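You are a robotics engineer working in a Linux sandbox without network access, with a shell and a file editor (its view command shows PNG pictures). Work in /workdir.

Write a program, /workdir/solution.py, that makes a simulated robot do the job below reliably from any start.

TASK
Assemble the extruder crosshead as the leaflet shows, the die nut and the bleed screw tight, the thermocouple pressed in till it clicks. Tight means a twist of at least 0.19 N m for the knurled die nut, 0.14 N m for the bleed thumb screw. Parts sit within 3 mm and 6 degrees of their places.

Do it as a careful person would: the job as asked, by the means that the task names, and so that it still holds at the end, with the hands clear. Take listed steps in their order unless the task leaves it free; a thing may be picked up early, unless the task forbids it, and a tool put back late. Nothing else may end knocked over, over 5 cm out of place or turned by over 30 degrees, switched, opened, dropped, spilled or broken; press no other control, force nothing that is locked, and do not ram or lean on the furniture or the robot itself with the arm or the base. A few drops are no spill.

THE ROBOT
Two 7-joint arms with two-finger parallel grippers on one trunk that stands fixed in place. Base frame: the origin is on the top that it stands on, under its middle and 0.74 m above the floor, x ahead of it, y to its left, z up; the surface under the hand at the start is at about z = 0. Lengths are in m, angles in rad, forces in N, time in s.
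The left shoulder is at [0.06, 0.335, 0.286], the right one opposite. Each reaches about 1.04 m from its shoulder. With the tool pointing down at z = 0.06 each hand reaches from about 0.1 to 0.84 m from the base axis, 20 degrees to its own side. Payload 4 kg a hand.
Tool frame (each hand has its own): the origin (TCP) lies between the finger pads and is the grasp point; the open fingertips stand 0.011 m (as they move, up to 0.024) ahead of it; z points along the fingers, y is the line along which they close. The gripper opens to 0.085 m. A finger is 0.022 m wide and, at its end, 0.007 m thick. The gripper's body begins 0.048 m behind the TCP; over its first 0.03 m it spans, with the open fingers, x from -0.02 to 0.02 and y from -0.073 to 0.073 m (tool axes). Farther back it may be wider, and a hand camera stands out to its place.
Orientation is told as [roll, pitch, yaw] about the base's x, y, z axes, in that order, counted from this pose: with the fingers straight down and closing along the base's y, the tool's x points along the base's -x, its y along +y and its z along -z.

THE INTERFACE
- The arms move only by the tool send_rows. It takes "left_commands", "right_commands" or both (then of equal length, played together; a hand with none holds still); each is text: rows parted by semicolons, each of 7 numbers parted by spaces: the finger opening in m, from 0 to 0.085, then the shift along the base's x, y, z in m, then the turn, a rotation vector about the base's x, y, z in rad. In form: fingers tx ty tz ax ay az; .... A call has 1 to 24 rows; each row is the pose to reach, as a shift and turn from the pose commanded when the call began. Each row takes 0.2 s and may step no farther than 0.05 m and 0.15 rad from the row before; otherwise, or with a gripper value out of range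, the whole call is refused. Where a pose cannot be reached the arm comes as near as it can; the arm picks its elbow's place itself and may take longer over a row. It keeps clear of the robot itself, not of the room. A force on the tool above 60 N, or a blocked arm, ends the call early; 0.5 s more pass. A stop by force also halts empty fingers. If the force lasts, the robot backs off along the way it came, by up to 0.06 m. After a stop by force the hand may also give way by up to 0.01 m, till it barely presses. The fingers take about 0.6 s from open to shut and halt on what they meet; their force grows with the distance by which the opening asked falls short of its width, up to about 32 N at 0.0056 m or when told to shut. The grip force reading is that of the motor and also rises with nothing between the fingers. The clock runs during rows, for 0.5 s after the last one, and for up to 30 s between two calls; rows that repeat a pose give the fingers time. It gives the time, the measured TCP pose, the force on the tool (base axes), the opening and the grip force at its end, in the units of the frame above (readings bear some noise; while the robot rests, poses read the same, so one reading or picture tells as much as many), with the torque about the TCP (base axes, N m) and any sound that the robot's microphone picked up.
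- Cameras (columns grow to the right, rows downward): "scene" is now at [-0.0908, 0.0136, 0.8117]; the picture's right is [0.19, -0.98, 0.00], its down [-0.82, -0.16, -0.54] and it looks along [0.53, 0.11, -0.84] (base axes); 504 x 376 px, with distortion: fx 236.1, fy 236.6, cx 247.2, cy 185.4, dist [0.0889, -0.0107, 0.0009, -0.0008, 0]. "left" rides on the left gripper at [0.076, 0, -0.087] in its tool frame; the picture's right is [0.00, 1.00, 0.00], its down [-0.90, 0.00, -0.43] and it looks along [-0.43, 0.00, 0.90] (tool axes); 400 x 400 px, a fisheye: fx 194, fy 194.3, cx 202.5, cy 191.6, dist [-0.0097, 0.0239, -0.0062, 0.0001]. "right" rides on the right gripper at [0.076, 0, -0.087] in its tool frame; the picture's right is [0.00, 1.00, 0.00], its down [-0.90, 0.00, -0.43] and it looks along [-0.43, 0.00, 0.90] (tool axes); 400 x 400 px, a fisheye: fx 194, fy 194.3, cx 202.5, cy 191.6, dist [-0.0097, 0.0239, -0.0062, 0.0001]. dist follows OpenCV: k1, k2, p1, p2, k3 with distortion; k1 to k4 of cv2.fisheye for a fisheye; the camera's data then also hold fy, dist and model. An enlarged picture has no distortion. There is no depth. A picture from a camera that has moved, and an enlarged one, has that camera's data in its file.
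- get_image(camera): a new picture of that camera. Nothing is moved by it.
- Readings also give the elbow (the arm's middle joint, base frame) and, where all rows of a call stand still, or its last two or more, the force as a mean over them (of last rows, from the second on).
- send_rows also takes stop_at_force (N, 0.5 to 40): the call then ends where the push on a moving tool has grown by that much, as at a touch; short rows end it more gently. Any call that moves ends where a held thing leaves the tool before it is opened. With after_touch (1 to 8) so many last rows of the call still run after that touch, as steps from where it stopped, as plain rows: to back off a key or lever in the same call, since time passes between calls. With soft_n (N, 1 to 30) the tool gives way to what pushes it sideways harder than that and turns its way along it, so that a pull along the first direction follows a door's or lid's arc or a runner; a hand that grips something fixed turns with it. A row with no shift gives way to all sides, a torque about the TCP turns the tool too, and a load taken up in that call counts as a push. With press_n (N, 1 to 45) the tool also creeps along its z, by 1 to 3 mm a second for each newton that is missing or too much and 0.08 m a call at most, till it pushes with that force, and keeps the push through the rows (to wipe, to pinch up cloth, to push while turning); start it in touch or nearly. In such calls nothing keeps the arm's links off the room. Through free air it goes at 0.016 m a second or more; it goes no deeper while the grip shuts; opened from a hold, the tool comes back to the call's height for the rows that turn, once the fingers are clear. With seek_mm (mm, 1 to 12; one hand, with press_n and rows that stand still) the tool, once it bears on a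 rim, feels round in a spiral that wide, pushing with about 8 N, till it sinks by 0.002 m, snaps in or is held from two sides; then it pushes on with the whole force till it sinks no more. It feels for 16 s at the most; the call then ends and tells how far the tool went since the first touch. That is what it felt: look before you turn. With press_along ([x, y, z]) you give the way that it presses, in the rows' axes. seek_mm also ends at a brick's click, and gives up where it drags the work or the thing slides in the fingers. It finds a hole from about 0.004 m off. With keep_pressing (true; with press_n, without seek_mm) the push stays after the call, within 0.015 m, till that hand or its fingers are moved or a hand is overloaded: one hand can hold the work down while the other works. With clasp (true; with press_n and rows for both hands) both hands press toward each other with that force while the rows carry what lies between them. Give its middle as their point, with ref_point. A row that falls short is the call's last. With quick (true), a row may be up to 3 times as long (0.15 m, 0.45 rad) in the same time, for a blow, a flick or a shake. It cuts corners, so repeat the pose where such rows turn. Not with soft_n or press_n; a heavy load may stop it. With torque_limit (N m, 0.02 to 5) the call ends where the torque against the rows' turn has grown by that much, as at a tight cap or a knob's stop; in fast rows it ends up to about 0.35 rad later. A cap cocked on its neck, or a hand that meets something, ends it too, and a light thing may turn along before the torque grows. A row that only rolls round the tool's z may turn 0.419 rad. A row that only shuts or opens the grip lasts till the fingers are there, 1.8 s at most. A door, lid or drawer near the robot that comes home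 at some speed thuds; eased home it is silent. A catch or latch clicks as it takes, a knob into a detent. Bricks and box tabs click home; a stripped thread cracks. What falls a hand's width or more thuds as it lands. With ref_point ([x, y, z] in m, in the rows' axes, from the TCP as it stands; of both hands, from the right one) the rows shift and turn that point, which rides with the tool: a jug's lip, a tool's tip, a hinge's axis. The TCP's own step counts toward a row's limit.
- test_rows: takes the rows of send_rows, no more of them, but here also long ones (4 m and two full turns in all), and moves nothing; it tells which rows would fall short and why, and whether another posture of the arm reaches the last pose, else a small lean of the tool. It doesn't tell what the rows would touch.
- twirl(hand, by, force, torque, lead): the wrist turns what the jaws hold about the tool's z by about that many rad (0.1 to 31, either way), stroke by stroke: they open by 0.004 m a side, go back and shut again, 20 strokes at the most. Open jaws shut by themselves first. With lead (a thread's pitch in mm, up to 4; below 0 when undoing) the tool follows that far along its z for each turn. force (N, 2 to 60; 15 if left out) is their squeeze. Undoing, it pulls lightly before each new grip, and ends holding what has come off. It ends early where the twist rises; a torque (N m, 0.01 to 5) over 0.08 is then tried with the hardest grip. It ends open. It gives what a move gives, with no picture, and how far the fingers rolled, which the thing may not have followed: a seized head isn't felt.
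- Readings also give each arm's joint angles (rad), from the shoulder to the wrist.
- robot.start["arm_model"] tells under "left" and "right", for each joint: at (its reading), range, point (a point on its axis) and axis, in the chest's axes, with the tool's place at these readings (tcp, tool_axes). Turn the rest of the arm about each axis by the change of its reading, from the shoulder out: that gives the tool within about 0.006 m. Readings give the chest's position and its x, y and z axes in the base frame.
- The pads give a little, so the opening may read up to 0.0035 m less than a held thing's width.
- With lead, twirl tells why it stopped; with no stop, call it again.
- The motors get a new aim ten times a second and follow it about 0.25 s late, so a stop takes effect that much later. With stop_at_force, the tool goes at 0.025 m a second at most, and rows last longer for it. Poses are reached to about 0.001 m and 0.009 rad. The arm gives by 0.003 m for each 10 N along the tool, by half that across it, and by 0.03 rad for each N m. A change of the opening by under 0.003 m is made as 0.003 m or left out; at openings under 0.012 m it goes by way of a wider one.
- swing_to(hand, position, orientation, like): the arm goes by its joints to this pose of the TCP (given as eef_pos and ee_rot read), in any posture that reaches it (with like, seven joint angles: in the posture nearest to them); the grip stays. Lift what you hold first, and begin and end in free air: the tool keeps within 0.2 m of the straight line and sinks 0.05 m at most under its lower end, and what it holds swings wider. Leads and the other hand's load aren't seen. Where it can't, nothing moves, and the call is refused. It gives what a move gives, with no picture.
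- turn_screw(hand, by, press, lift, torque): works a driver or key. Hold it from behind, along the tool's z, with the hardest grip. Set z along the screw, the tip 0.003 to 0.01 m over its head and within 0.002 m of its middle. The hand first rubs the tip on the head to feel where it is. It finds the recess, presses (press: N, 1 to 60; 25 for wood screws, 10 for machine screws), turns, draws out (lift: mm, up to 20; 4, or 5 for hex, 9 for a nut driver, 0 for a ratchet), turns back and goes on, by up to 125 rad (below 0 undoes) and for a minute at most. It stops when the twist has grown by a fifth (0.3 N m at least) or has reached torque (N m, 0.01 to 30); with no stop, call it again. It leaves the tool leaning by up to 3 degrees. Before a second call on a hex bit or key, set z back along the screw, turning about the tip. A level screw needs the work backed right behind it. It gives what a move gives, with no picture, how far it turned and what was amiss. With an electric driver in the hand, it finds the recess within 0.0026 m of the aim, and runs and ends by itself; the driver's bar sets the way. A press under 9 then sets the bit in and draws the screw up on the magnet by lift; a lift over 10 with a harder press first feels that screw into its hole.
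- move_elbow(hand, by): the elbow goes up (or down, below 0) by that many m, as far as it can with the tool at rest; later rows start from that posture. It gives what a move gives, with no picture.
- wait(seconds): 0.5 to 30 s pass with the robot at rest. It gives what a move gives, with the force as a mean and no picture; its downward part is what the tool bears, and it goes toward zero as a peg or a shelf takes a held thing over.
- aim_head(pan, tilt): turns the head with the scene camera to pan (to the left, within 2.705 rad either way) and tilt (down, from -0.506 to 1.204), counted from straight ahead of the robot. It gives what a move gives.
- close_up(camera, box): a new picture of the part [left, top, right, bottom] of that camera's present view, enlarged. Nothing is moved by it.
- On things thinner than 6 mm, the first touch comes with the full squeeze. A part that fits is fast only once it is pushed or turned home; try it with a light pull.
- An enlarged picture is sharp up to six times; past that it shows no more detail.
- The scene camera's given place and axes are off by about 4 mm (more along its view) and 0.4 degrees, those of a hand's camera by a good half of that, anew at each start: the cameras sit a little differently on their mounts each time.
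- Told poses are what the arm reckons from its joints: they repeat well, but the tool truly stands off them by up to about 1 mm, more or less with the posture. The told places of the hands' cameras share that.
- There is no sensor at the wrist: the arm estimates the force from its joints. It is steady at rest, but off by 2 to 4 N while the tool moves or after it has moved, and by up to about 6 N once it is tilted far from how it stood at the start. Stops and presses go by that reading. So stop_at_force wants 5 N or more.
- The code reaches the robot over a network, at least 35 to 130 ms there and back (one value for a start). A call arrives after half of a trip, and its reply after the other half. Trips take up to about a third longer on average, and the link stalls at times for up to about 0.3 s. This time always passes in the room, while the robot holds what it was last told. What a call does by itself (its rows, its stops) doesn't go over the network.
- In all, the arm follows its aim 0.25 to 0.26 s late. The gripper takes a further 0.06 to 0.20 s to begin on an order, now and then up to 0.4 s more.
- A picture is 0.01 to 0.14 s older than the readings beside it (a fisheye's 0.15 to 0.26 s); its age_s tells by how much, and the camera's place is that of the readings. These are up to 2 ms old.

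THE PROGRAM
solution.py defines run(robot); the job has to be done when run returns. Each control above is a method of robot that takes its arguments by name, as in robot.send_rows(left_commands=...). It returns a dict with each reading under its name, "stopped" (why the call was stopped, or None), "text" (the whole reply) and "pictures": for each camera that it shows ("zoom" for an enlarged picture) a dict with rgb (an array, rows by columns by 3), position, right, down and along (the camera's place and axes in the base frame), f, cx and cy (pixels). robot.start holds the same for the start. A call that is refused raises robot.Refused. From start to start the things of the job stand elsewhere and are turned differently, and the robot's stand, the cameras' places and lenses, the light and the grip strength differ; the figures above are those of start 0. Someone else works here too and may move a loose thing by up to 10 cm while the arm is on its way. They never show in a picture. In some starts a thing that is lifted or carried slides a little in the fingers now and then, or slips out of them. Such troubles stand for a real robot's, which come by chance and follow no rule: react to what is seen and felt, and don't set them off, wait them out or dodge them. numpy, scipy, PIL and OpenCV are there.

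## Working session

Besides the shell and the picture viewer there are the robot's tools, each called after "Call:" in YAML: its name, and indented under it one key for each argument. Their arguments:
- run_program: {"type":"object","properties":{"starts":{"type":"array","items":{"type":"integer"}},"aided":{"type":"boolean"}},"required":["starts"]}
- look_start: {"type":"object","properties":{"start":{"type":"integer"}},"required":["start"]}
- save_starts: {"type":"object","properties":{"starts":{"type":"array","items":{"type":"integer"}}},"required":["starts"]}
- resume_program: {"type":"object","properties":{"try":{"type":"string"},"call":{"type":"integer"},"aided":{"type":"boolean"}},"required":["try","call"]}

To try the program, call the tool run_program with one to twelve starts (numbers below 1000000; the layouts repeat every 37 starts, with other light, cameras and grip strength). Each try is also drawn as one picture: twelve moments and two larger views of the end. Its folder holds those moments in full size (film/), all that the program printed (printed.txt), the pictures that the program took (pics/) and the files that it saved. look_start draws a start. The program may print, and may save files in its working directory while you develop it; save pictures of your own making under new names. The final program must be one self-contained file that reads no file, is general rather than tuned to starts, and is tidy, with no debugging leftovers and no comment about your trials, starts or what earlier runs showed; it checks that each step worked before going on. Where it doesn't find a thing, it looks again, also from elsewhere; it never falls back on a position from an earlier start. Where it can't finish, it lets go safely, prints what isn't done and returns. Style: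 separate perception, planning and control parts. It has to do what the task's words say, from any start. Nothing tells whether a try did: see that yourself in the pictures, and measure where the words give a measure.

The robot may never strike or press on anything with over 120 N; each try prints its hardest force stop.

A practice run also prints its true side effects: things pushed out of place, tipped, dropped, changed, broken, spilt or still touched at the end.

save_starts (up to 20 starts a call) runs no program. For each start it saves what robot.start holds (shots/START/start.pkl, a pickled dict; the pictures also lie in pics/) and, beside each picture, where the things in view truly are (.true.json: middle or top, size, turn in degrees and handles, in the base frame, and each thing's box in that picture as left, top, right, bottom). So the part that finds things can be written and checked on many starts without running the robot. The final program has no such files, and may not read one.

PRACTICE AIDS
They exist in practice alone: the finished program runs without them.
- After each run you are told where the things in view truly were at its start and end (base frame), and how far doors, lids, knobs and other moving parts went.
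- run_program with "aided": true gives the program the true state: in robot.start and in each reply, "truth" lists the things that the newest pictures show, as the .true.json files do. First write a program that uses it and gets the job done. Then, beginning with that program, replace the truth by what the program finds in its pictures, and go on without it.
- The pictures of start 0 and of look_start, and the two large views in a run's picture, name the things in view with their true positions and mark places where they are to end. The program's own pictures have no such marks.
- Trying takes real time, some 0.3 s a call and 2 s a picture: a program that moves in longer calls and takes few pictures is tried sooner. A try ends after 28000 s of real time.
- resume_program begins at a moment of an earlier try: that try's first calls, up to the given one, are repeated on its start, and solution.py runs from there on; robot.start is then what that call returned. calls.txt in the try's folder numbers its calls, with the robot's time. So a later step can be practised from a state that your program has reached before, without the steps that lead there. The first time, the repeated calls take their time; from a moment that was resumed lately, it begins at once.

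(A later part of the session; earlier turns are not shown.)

View /workdir/runs/018_start43/film.png

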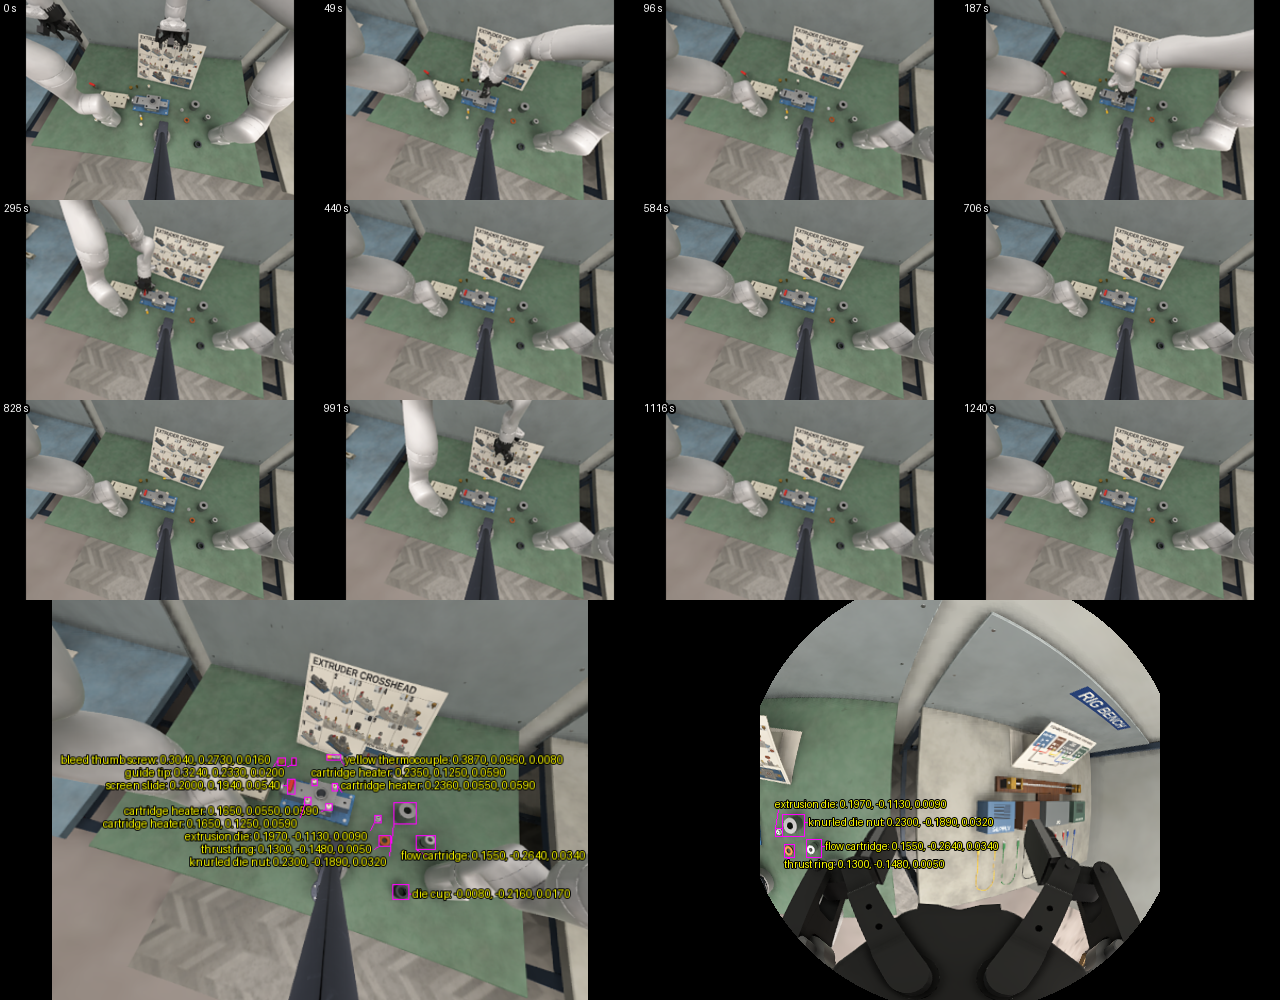

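```bash
cd /workdir; wc src/*.py; cat src/p6_planner.py
```

```text
   128    514   3942 src/p0_base.py
   220   1453  11618 src/p1_shapes.py
   177   1275   8596 src/p1b_models.py
   156   1192   9212 src/p1c_robot.py
   168   1084   8833 src/p2_view.py
   188   1381  10700 src/p3_match.py
   316   2162  17167 src/p4_scene.py
   392   2866  22017 src/p5_plan.py
   130    869   7675 src/p6_planner.py
   463   2404  22956 src/p7_control.py
   121    572   5864 src/p8_lookout.py
   127    490   5184 src/p9_job.py
  2586  16262 133764 total


@dataclass(eq=False)
class Outlook:
    """A place for a hand's camera."""
    camera: np.ndarray
    joints: np.ndarray
    cost: float


class Planner:
    """Plans for either hand in the scene as it is known, with the other hand parked."""

    def __init__(self, arms, scene):
        self.arms, self.scene = arms, scene
        self.shunned = []                   # the tool poses at which something went wrong
        self.dead_ends = defaultdict(list)  # for each hand, the postures to which no way was found
        self.bumps = []                     # the places where an arm met something unknown
        self.stands = [TRUNK, *(arm.column for arm in arms.values())]

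    def forget_mishaps(self):
        for record in (self.shunned, self.dead_ends, self.bumps):
            record.clear()

    def space(self, hand, other_joints, without=None):
        other_arm = self.arms[other(hand)].bodies(other_joints, WIDEST)
        return Space(self.arms[hand], self.scene.things(without), self.scene.bulky() + self.bumps, other_arm,
                     self.shunned, self.dead_ends[hand])

    def parked(self, hand, joints):
        """A high posture out of the head's view. It leans away from a seat that is close by, or else
        outward once the other arm has been short of room."""
        arm = self.arms[hand]
        side, roll = np.sign(arm.shoulder[1]), np.clip(joints[hand][6], -2.8, 2.8)
        x, y = min(((seat.part(self.scene.crosshead).middle - arm.shoulder)[:2] for seat in SEATS), key=np.linalg.norm)
        away = [(np.arctan2(y, x), -0.45, side * 1.5)] if np.hypot(x, y) < 0.17 else []
        leans = (0.4, 0.1, -0.3) if self.dead_ends[other(hand)] else (-0.3, 0.1)
        shoulders = away + [(side * bearing, lean, 0) for bearing in (0.7, 0.35, 0, -0.3) for lean in leans]
        choice = np.array([(bearing * arm.axes[0, 2], lean, twist * arm.axes[2, 2], 1 - lean * (not twist),
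                            0, 1.5, roll) for bearing, lean, twist in shoulders])
        rooms = Space(arm, [], self.scene.bulky() + self.bumps, [], berth=0.04).whole_room(choice, hand_points(85))
        return choice[rooms.round(3).argmax()]

    def spaces(self, joints, without=None):
        return {hand: self.space(hand, self.parked(other(hand), joints), without) for hand in HANDS}

    def at_part(self, part, joints):
        """The station at which a loose part is taken."""
        in_hole = part.axis[2] > 0.9 and self.scene.sunk(part) > 2 * MM
        return Station(part, self.spaces(joints, part), TAKING_GAP, enclosed=in_hole)

    def at_seat(self, seat, spaces):
        part = seat.part(self.scene.crosshead)
        return Station(part, spaces, LEAVING_GAP, max(seat.clear * MM + 0.03, 0.1 - part.pose[2, 3]), enclosed=True)

    def at_rests(self, kind, spaces, without=None):
        """Stations at which a part may be set down on the bench."""
        poses = [frame(spot, turn(EZ, yaw)) @ rest for spot in self.free_spots(without) for rest in kind.steady_rests()
                 for yaw in np.radians(range(0, 360, 360 if kind.round and abs(rest[2, 2]) > 0.99 else 45))]
        return [Station(Part(kind.shape, pose, kind), spaces, TAKING_GAP) for pose in poses]

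    def free_spots(self, without):
        """A few places on the bench, seen to be empty, that suit both hands."""
        spots = self.scene.places()[self.scene.seen]
        room = Obstacles([*self.scene.screens(without), *self.stands]).distance(spots + 0.02 * EZ, 0.12)
        stretch = np.array([np.linalg.norm((spots - arm.shoulder)[:, :2], axis=1) for arm in self.arms.values()])
        merit = 2 * room - (np.abs(stretch - 0.47) - 0.08).clip(0).sum(0) - 0.5 * (spots[:, 0] < 0.1)
        merit[(room < 0.05) | (self.scene.inset(spots) < 0.08)] = -np.inf
        chosen = []
        while len(chosen) < 3 and np.isfinite(merit.max()):
            chosen.append(spots[merit.argmax()])
            merit[np.linalg.norm(spots - chosen[-1], axis=1) < 0.12] = -np.inf
        return chosen

    def leg(self, part, seat, joints):
        """The next leg that brings a part toward its seat, or None."""
        source = self.at_part(part, joints)
        rests = lru_cache(lambda: self.at_rests(part.kind, source.spaces, part))
        return first_leg(source, self.at_seat(seat, source.spaces), rests, joints)

    def shifting(self, part, joints):
        """A leg that takes a part to a free place as it lies, if need be with a rough grip; or None."""
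        source, rough = self.at_part(part, joints), pinches(part)
        if not source.usable(joints, rough):
            return None
        rest = shifted(part.pose, -np.r_[part.middle[:2], part.lowest])
        places = (replace(part, pose=frame(spot, turn(EZ, yaw)) @ rest, floor=0.0)
                  for spot in self.free_spots(None) for yaw in np.radians(range(0, 360, 45)))
        legs = (best_leg(source, Station(place, source.spaces, TAKING_GAP), joints, 3, rough) for place in places)
        return min(islice(filter(None, legs), 6), key=lambda leg: leg.cost, default=None)

    def clearing(self, part, seat, joints):
        """For a part that has no way to its seat: it or a part in its way, and a leg to a free place; or None."""
        station = self.at_seat(seat, self.spaces(joints, part))
        crowded = (part if station.usable(joints) else station.part).middle
        for near in sorted(self.scene.loose, key=lambda near: level_distance(near.middle, crowded)):
            if level_distance(near.middle, crowded) < 0.13 and (leg := self.shifting(near, joints)):
                return near, leg
        return None

    def from_above(self, part, grip, joints, strokes=(0.0,)):
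        """The best hand and stop for a grip on a part at its seat, and the first of some strokes by
        which there is room to roll the tool."""
        for stroke in strokes:
            station = Station(part, self.spaces(joints, part), TAKING_GAP, 0.09, True, stroke)
            ways = [(hand, stop, stroke) for hand in HANDS for stop in station.stops(hand, grip)]
            if ways:
                return min(ways, key=lambda way: way[1].cost + effort(joints[way[0]], way[1].joints))
        raise Trouble(f"neither hand can get over the {part.kind.name}")

    def outlooks(self, hand, target, distance, joints):
        """Places from which a hand's camera has a clear sight of a point, the handiest first."""
        arm, space = self.arms[hand], self.spaces(joints)[hand]
        cameras = []
        for bearing, dip in product(np.radians(range(0, 360, 20)), np.radians((85, 65, 50, 35))):
            along = np.array([np.cos(dip) * np.cos(bearing), np.cos(dip) * np.sin(bearing), -np.sin(dip)])
            right = np.array([-np.sin(bearing), np.cos(bearing), 0])
            cameras.append(frame(target - distance * along, np.c_[right, np.cross(along, right), along]))
        tools = np.array(cameras) @ inverse(HAND_CAMERA)
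        numbers, postures, costs = space.reaching(tools)
        costs = costs + effort(joints[hand], postures) + 2 * (0.9 + np.array(cameras)[numbers, 2, 2]).clip(0)
        points = placed(tools, hand_points(85))
        free = (space.room(points).min(1) > 20 * MM) & (points[..., 2].min(1) > 0.11)
        screens = [*self.scene.bulky(), *self.stands]
        around = target + 0.025 * np.array([EX, -EX, EY, -EY, EZ])
        for k in np.argsort(costs):
            if free[numbers[k]]:
                free[numbers[k]], camera = False, cameras[numbers[k]]
                if not any(body.hides(around, camera[:3, 3]).any() for body in screens):
                    yield Outlook(camera, arm.follow(postures[k], tools[numbers[k]])[0][0], costs[k])
```

```bash
cd /workdir; cat src/p5_plan.py
```

```text
# ======================================================================================
# Planning: free space and routes
# ======================================================================================

LOOKOUT = 25 * MM       # clearances are told apart up to this
TRAVEL_ROOM = 14 * MM   # wanted all along a swing
TALLEST = 70 * MM       # swings stay above any loose part, be it known or not
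JOINT_LEVERS = np.array([0.7, 0.7, 0.6, 0.6, 0.35, 0.35, 0.12])


def effort(start, end):
    """The cost of moving between postures."""
    change = np.abs(end - start)
    return 0.25 * change.max(-1) + 0.1 * change.sum(-1)


class Space:
    """Where one arm may go while the other stands still."""

    def __init__(self, arm, things, bulky, other_arm, shunned=(), dead_ends=(), berth=8 * MM):
        self.arm, self.shunned, self.dead_ends = arm, shunned, dead_ends
        bodies = [*things, *bulky, *other_arm, TRUNK, HEAD]
        margins = [0] * len(things) + [berth] * len(bulky) + [5 * MM, 15 * MM, 15 * MM][:len(other_arm)] + [2 * MM] * 2
        self.others = Obstacles(bodies, margins)
        self.with_column = Obstacles([*bodies, arm.column], margins + [8 * MM])

    def room(self, points, radii=0.0, own_column=True):
        """How far each point, or a ball round it, stays from everything."""
        gaps = (self.with_column if own_column else self.others).distance(points, LOOKOUT + np.max(radii))
        return np.minimum(np.minimum(gaps, points[..., 2]) - radii, LOOKOUT)

    def arm_room(self, joints):
        """How far the links stay from everything in each posture, the arm's own hand included."""
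        places, rotation, _ = self.arm.forward(joints)
        balls, radii = self.arm.balls(places), self.arm.RADII
        hand = placed(frame(places[:, 7], rotation), np.array([(0, 0, -0.01), (0.04, 0, -0.1), (0.04, 0, -0.16)]))
        to_itself = np.linalg.norm(hand[:, :, None] - balls[:, None, :6], axis=3).min((1, 2)) - 0.125
        return np.minimum.reduce([self.room(balls[:, :6], radii[:6], own_column=False).min(1),
                                  self.room(balls[:, 6:], radii[6:]).min(1), to_itself])

    def whole_room(self, joints, points):
        """The same with the hand and what it holds, given as points in the tool frame."""
        places, rotation, _ = self.arm.forward(joints)
        points = placed(frame(places[:, 7], rotation), points)
        return np.minimum(self.arm_room(joints), np.minimum(self.room(points), points[..., 2] - TALLEST).min(1))

    def passes(self, start, end, points):
        """Whether the straight way between two postures is clear; its ends may be in tighter places."""
        shares = np.linspace(0, 1, int(np.abs(end - start) @ JOINT_LEVERS / 0.03) + 3)
        rooms = self.whole_room(start + shares[:, None] * (end - start), points)
        travelled = shares * (np.abs(end - start) @ JOINT_LEVERS)
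        eased = np.minimum(rooms[0] + 0.05 * travelled, rooms[-1] + 0.05 * travelled[::-1]) - 2 * MM
        return bool((rooms >= np.minimum(eased, TRAVEL_ROOM)).all())

    def steps(self, joints, points, random):
        """Random postures near a given one, mostly higher, that have more room or room enough."""
        sizes = random.uniform(0.15, 1, (48, 1))
        raising = random.uniform(0, 1, (48, 1)) * (0, -joints[1], 0, 1 - joints[3], 0, 0, 0)
        stirs = sizes * (raising + random.normal(0, 0.3, (48, 7)))
        lifts = sizes[:20] * (0.22 * EZ + random.normal(0, 0.08, (20, 3)))
        lifted = self.arm.follow(joints + 0.5 * stirs[:20], shifted(self.arm.tool_pose(joints), lifts), 3)[0]
        found = np.vstack([joints, lifted, joints + stirs[20:]])
        rooms = self.whole_room(found, points)
        return found[self.arm.comfortable(found) & (rooms > min(rooms[0] + MM, TRAVEL_ROOM + 2 * MM))]

    def route(self, start, end, points):
        """Postures to swing through, one after the other, or None if no clear way is found.
        Clear ways branch out from both ends until two of them meet."""
        if self.passes(start, end, points):
            return [end]
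        random, trees = np.random.default_rng(len(self.dead_ends)), ([[start]], [[end]])
        for side, whim in zip((1, 0) * 120, np.geomspace(0.2, 3, 240)):
            growing, opposite = trees[side], trees[1 - side]
            way, tips = growing[int(len(growing) * random.uniform() ** 0.5)], np.array([way[-1] for way in opposite])
            steps = self.steps(way[-1], points, random)
            heights = self.arm.forward(steps)[0][:, 7, 2]
            costs = effort(steps[:, None], tips).min(1) - heights.clip(0, 0.6) + random.uniform(0, whim, len(steps))
            for step in islice((step for step in steps[costs.argsort()[:4]] if self.passes(way[-1], step, points)), 1):
                growing.append([*way, step])
                for k in effort(step, tips).argsort()[:3]:
                    if self.passes(step, tips[k], points):
                        return self.shortened([*way, step, *opposite[k][::-1]][::1 - 2 * side], points)
        return None

    def shortened(self, way, points):
        """The postures of a way after its first, less those that it can do without."""
        if len(way) < 2:
            return []
        farthest = next((k for k in range(len(way) - 1, 1, -1) if self.passes(way[0], way[k], points)), 1)
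        return [way[farthest], *self.shortened(way[farthest:], points)]

    def rolls(self, joints, tools, stroke, room):
        """Whether the arm stays clear as the tool rolls either way from each posture."""
        ends = [self.arm.follow(joints, tools @ frame(axes=turn(EZ, angle)), 7) for angle in (-stroke, stroke)]
        return np.all([reached & (self.arm_room(rolled) > room) for rolled, reached in ends], axis=0)

    def mishaps(self, tools):
        """For each tool pose, how often something has gone wrong near it."""
        return sum((np.linalg.norm(tools[:, :3, 3] - pose[:3, 3], axis=1) < 0.03)
                   & (np.abs(tools[:, :3, :3] - pose[:3, :3]).max((1, 2)) < 0.35) for pose in self.shunned)

    def reaching(self, poses):
        """The postures that reach a stack of poses with the links clear: pose numbers, joints, costs."""
        numbers, joints, swivels = self.arm.postures(poses)
        if not len(numbers):
            return numbers, joints, swivels
        rooms = self.arm_room(joints)
        slack = np.minimum(joints - self.arm.low, self.arm.high - joints).min(1)
        costs = (0.5 * swivels ** 2 + 30 * (LOOKOUT - rooms).clip(0) + 2 * (0.4 - slack).clip(0)
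                 + 2 * (0.5 - np.abs(joints[:, 5])).clip(0) + (0.8 - joints[:, 3]).clip(0) + (np.abs(joints[:, 2]) > 2))
        keep = rooms > 6 * MM
        return numbers[keep], joints[keep], costs[keep]


# ======================================================================================
# Planning: grips, and the legs by which a part gets to its seat
# ======================================================================================

STEEPEST = np.radians(68)   # the most that the tool leans from the upright near the bench
STROKES = np.radians((90, 60, 35))  # how far the wrist rolls either way to screw a part in, as room allows
PAD_FRICTION = 13           # N m that the pads bear about their closing line, for each m of contact
TAKING_GAP, LEAVING_GAP = 6 * MM, 4 * MM    # between each open pad and the part


@dataclass(eq=False)
class Grip:
    pose: np.ndarray    # of the tool, in the part's frame
    width: float
    cost: float = 0.0
    rough: bool = False     # the part may turn as the pads shut
    strain: float = 0.0     # the torque of the part's weight when it is held level, over what the pads bear

    def tool_at(self, part, near):
        """The tool's pose with this grip on a part, spun about the part's axis to be near another pose."""
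        spin = part.pose[:3, :3].T @ near[:3, :3] @ self.pose[:3, :3].T
        angle = np.arctan2(spin[1, 0] - spin[0, 1], spin[0, 0] + spin[1, 1])
        angle = angle if part.kind.round else np.pi * np.round(angle / np.pi)
        return part.pose @ frame(axes=turn(EZ, angle)) @ self.pose

    def opening(self, gap):
        return min(round((self.width + 2 * gap) / MM), round(WIDEST / MM))

    def corners(self, gap):
        """The corners of the shut fingertips and of the open hand, in the part's frame."""
        return placed(self.pose, hand_corners(self.opening(0), self.opening(gap)))


@lru_cache(maxsize=None)
def grips(kind):
    """The ways in which the pads can hold a part across its axis, grouped by the fingers' pitch.
    At some pitches the hand's camera sees the part only end on, which counts against them."""
    found = defaultdict(list)
    heights, skin = np.arange(0, kind.height, 0.5 * MM) + 0.25 * MM, kind.shape.skin(4 * MM)
    for spin, stretches in ((0, kind.widths), (np.pi / 2, kind.depths))[:2 - kind.round]:
        widths = sum(width * MM * ((heights > low * MM) & (heights < high * MM)) for width, low, high in stretches)
        for pitch in range(-165, 181, 15):
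            axes = turn(EZ, spin) @ turn(EY, np.radians(pitch)) @ FINGERS_DOWN
            _, across, along = (skin @ axes).T
            depths, step = ((8,), MM) if pitch % 180 == 0 else ((-6, -4, -2, 1, 4, 8), 3 * MM)
            # The fingertips reach `depth` mm past the point of the part's axis at `level`.
            for depth, level in product(depths, np.arange(-6 * MM, kind.height + 8 * MM, step)):
                ahead, aside = (heights - level) * axes[2, 2] - depth * MM, np.abs((heights - level) * axes[2, 0])
                inset = np.minimum.reduce([-ahead, ahead + PAD_LENGTH, PAD_WIDTH / 2 - aside])
                width = widths[inset > -1.5 * MM].max(initial=0)
                touched = heights[(inset > 0) & (widths == width)]
                contact = 0.5 * MM * len(touched)
                inside = level * axes[2, 2] + depth * MM - along
                among_links = (inside > PAD_LENGTH) & (np.abs(across) > min(width / 2 + MM, 10 * MM))
                if width and contact >= 5 * MM and not among_links.any() and inside.max() < 55 * MM:
                    cost = (100 * max(0, 16 * MM - contact) + 0.5 * (width < widths.max() - 3 * MM)
                            + 0.02 * (8 - depth) + 8 * max(0, inside.max() - 22 * MM) + 0.6 * (pitch in (30, 45)))
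                    pose = frame(level * EZ + (depth * MM - tip_reach(width)) * axes[:, 2], axes)
                    strain = kind.weight * abs(touched.mean() - kind.height / 2) / (PAD_FRICTION * contact)
                    found[pitch, spin].append(Grip(pose, width, cost, strain=strain))
    return tuple(map(tuple, found.values()))


def pinches(part):
    """Rough grips for moving a part as it lies: the pads shut level, end to end or askew. It counts
    against one if the pads barely reach the places where the part is widest."""
    groups, skin = [], part.skin(2 * MM)
    heading, top = np.arctan2(part.axis[1], part.axis[0]), skin[:, 2].max()
    standing = part.kind.round and abs(part.axis[2]) > 0.99
    bearings = [(90, 0)] if standing else product((90, 0, 25, -25, 45, -45), (0, 180))
    for (skew, side), lean in product(bearings, np.radians((0, 20, -20, 35, -35, 50, -50))):
        level = turn(EZ, heading + np.radians(skew + side))
        axes, group = level @ turn(EY, lean) @ FINGERS_DOWN, []
        height = max(part.lowest + 1.8 * MM, top - 25 * MM) + PAD_WIDTH / 2 * abs(np.sin(lean))
        for aside in np.array([0, 3, -3, 6, -6, 9, -9, 14, -14]) * MM:
            tips = np.r_[part.middle[:2], height] + aside * level[:, 0]
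            x, y, z = ((skin - tips) @ axes).T
            inset = np.minimum(PAD_WIDTH / 2 - np.abs(x), -z)
            touched, swept = inset > 2 * MM, inset > -3 * MM
            width = np.ptp(y[swept]) if touched.any() else np.inf
            if width < WIDEST - 8 * MM and np.ptp(y[touched]) > (width - MM if skew == 90 else width / 2):
                middle, reach = y[swept].max() - width / 2, tip_reach(width if skew == 90 else 0)
                bite = inset[np.abs(y - middle) > width / 2 - 0.3 * MM].max() if skew == 90 else np.inf
                cost = 1 + 0.01 * (abs(skew) % 90) + 40 * abs(aside) + 600 * max(0, 6 * MM - bite)
                tool = frame(tips + axes @ (0, middle, -reach), axes)
                group.append(Grip(inverse(part.pose) @ tool, width, cost, True))
        groups += [tuple(group)] * bool(group)
    return tuple(groups)


def upright(part):
    """A round part stood straight on the middle of its underside."""
    return part.moved(frame(part.pose[:3, 3]))


def turning_grip(kind):
    """The grip from above on a part's head."""
    width, low, _ = np.array(kind.widths[-1]) * MM
    return Grip(frame((max(low + MM, kind.height - 18 * MM) + tip_reach(width)) * EZ, FINGERS_DOWN), width)


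def pushing_grip(kind):
    """Shut fingers, just over a part's top."""
    return Grip(frame((kind.height + 4 * MM + tip_reach(0)) * EZ, FINGERS_DOWN), 0)


def next_spot(misses, closing):
    """The level shift, from where a hole was thought to be, at which it is likeliest to be found after
    some misses. A held part's place is known best along the line on which the fingers close."""
    across = unit(np.cross(closing, EZ))
    spots = slides(np.c_[across, np.cross(across, EZ)], 4.2 * MM)
    odds = np.exp(-((spots @ across / (2.2 * MM)) ** 2 + (spots @ closing / (1.1 * MM)) ** 2))
    for miss in misses:
        odds *= 1 - 0.95 * np.exp(-(np.linalg.norm(spots - miss, axis=1) / (1.1 * MM)) ** 4)
    return spots[odds.argmax()]


@dataclass(eq=False)
class Stop:
    """How one hand gets at a part: down from a hover to the tool's pose, and back the same way."""
    tool: np.ndarray
    hover: np.ndarray
    joints: np.ndarray  # at the hover
    cost: float

    @property
    def way(self):
        return unit((self.hover - self.tool)[:3, 3])


@dataclass(eq=False)
class Station:
    """A pose of a part at which a hand may take or leave it; a round part may be spun about its axis."""
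    part: Part
    spaces: dict
    gap: float              # between each open pad and the part
    rise: float = 0.1       # from the part's pose to the hover
    enclosed: bool = False  # the part can only come and go along its axis
    stroke: float = 0.0     # how far the tool has to be free to roll either way
    leeway: float = 0.0     # given up of the clearance that the fingers should have

    def __post_init__(self):
        spins = np.radians(range(0, 360, 15 if self.part.kind.round else 180))
        self.frames, self.itself, self.known = self.part.pose @ frame(axes=turn(EZ, spins)), Obstacles([self.part]), {}

    def leaning(self, grip):
        """For each spin, the cost of how the tool would lean with this grip."""
        roll, down = grip.pose[:3, 1:3].T @ self.frames[:, 2, :3].T
        lean = np.arccos(np.clip(-down, -1, 1))
        return np.where((lean < STEEPEST) & (np.abs(roll) < 0.55), 0.9 * lean ** 1.5 + 2 * np.abs(roll), np.inf)

    def costs(self, group):
        """For each of some like grips and each spin, the cost of leaning, of tight corners, and of how
        hard the part's weight tries to turn it between the pads."""
        if group not in self.known:
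            costs = np.tile(self.leaning(group[0]), (len(group), 1))
            usable = np.isfinite(costs[0])
            corners = placed(self.frames[usable], np.array([grip.corners(self.gap) for grip in group])[:, None])
            rooms = np.minimum(self.spaces["left"].others.distance(corners, 4 * MM), corners[..., 2]).min(2)
            costs[:, usable] += np.where(rooms + self.leeway > 1.4 * MM, 150 * (4 * MM - rooms), np.inf)
            strains = np.array([[grip.strain] for grip in group]) * np.hypot(*self.part.axis[:2])
            self.known[group] = costs + np.where(strains < 0.4, 2 * strains, np.inf)
        return self.known[group]

    def stops(self, hand, grip):
        """The ways in which a hand can use a grip here."""
        if (hand, grip) not in self.known:
            tools = self.frames @ grip.pose
            ways = [np.tile(self.part.axis if self.enclosed else EZ, (len(tools), 1))]
            if not self.enclosed and (tools[:, 2, 2] > -0.99).any():
                ways.append(unit(0.15 * EZ - tools[:, :3, 2]))
            found = (self.stops_along(self.spaces[hand], grip, tools, way) for way in ways)
            self.known[hand, grip] = next((stops for stops in found if stops), [])
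        return self.known[hand, grip]

    def handiest(self, hand, grip, joints, weight=1.0):
        """The stops, first those that are cheap and near a posture."""
        return sorted(self.stops(hand, grip), key=lambda stop: stop.cost + weight * effort(joints, stop.joints))

    def usable(self, joints, more_grips=()):
        """Whether some hand can get at the part here."""
        return bool(best_leg(self, self, joints, more_grips=more_grips))

    def crowding(self, space, grip, tool, way):
        """The cost of how near the hand and its load come to things between a tool pose and its hover."""
        points, load = hand_points(grip.opening(self.gap)), local(grip.pose, self.part.shape.skin(6 * MM))
        path = shifted(tool, np.array([0, 0.12, 0.3, 0.5, 0.75, 1])[:, None] * self.rise * way)
        swept = placed(path[:2], points)
        if min(space.room(swept).min(), self.itself.distance(swept, 2 * MM).min()) + self.leeway < MM:
            return np.inf
        rolled = tool @ frame(axes=turn(EZ, self.stroke * np.array([-1, -0.5, 0.5, 1])))
        hand_rooms = space.room(placed(np.vstack([rolled, path[2:]]) if self.stroke else path[2:], points)).min(1)
        load_rooms = space.room(placed(path[-1 if self.enclosed else 1:], load)).min(1)
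        if hand_rooms.min() + self.leeway < 2 * MM or min(hand_rooms[-1], load_rooms[-1]) + self.leeway < 8 * MM:
            return np.inf
        resting = placed(tool, load)
        if load_rooms.min() < min(space.room(resting[resting[:, 2] > 4 * MM]).min(), 2 * MM) - MM:
            return np.inf
        return 80 * max(0, 10 * MM - min(space.room(swept[0, swept[0, :, 2] > 12 * MM]).min(), hand_rooms.min()))

    def stops_along(self, space, grip, tools, ways):
        costs = self.costs((grip,))[0] + 2.5 * space.mishaps(tools)
        tools, ways, costs = (values[np.isfinite(costs)] for values in (tools, ways, costs))
        spins, joints, strains = space.reaching(tools)
        for spin in np.unique(spins):
            costs[spin] += self.crowding(space, grip, tools[spin], ways[spin])
        costs = costs[spins] + strains + self.stroke * (np.abs(joints[:, 6]) - 0.6).clip(0)
        order = np.argsort(costs)[:min(80, np.isfinite(costs).sum())]
        if not len(order):
            return []
        spins, joints, costs, hovers = spins[order], joints[order], costs[order], shifted(tools, self.rise * ways)
        above, reached = space.arm.follow(joints, hovers[spins], 4)
        reached &= (space.arm_room(above) > 10 * MM) & (np.abs(above - joints).max(1) < 0.9)
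        costs += 3 * sum(np.abs(above - posture)[:, :4].max(1) < 0.5 for posture in space.dead_ends)
        if self.stroke:
            reached &= space.rolls(joints, tools[spins], self.stroke, 20 * MM)
        return [Stop(tools[spin], hovers[spin], posture, cost)
                for spin, posture, cost in zip(spins[reached], above[reached], costs[reached])]


@dataclass(eq=False)
class Leg:
    """One hand takes a part at one station and leaves it at the next."""
    hand: str
    grip: Grip
    pick: Stop
    target: Station
    cost: float


def best_leg(source, target, joints, patience=6, more_grips=()):
    """The cheapest leg between two stations for arms that stand in the given postures, or None."""
    def bound(group):
        return source.leaning(group[0]).min() + target.leaning(group[0]).min() + min(grip.cost for grip in group)

    best = None
    for group in sorted(grips(source.part.kind) + more_grips, key=bound):
        if bound(group) + 1.2 >= (best.cost if best else np.inf):
            break
        bounds = source.costs(group).min(1) + target.costs(group).min(1) + [grip.cost for grip in group]
        for number, hand in product(np.argsort(bounds)[:min(patience, np.isfinite(bounds).sum())], joints):
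            grip = group[number]
            picks = not (best and best.grip in group and best.grip is not grip) and source.stops(hand, grip)
            places = picks and target.stops(hand, grip)
            if places:
                here, there = (np.array([stop.joints for stop in stops]) for stops in (picks, places))
                onward = (effort(here[:, None], there) + [stop.cost for stop in places]).min(1)
                costs = grip.cost + effort(joints[hand], here) + [stop.cost for stop in picks] + onward
                if not best or costs.min() < best.cost:
                    best = Leg(hand, grip, picks[costs.argmin()], target, costs.min())
    return best


def first_leg(source, seat, rests, joints):
    """The first leg from a part's place to its seat; by way of rests on the bench if one leg is too awkward."""
    @lru_cache(maxsize=None)
    def plan(start, legs):
        if legs == 1:
            leg = best_leg(start, seat, joints)
            return leg and (leg.cost, leg)
        plans = []
        for rest in rests():
            onward = rest is not start and plan(rest, legs - 1)
            leg = onward and best_leg(start, rest, joints, patience=2)
            if leg:
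                plans.append((leg.cost + onward[0], leg))
            if len(plans) == 3:
                break
        return min(plans, key=lambda found: found[0], default=None)

    best = plan(source, 1)
    if best or (source.usable(joints) and seat.usable(joints)):
        for legs in (2, 3):
            if not best or best[0] > 7 * (legs - 1):
                best = min(filter(None, (best, plan(source, legs))), key=lambda found: found[0], default=None)
```

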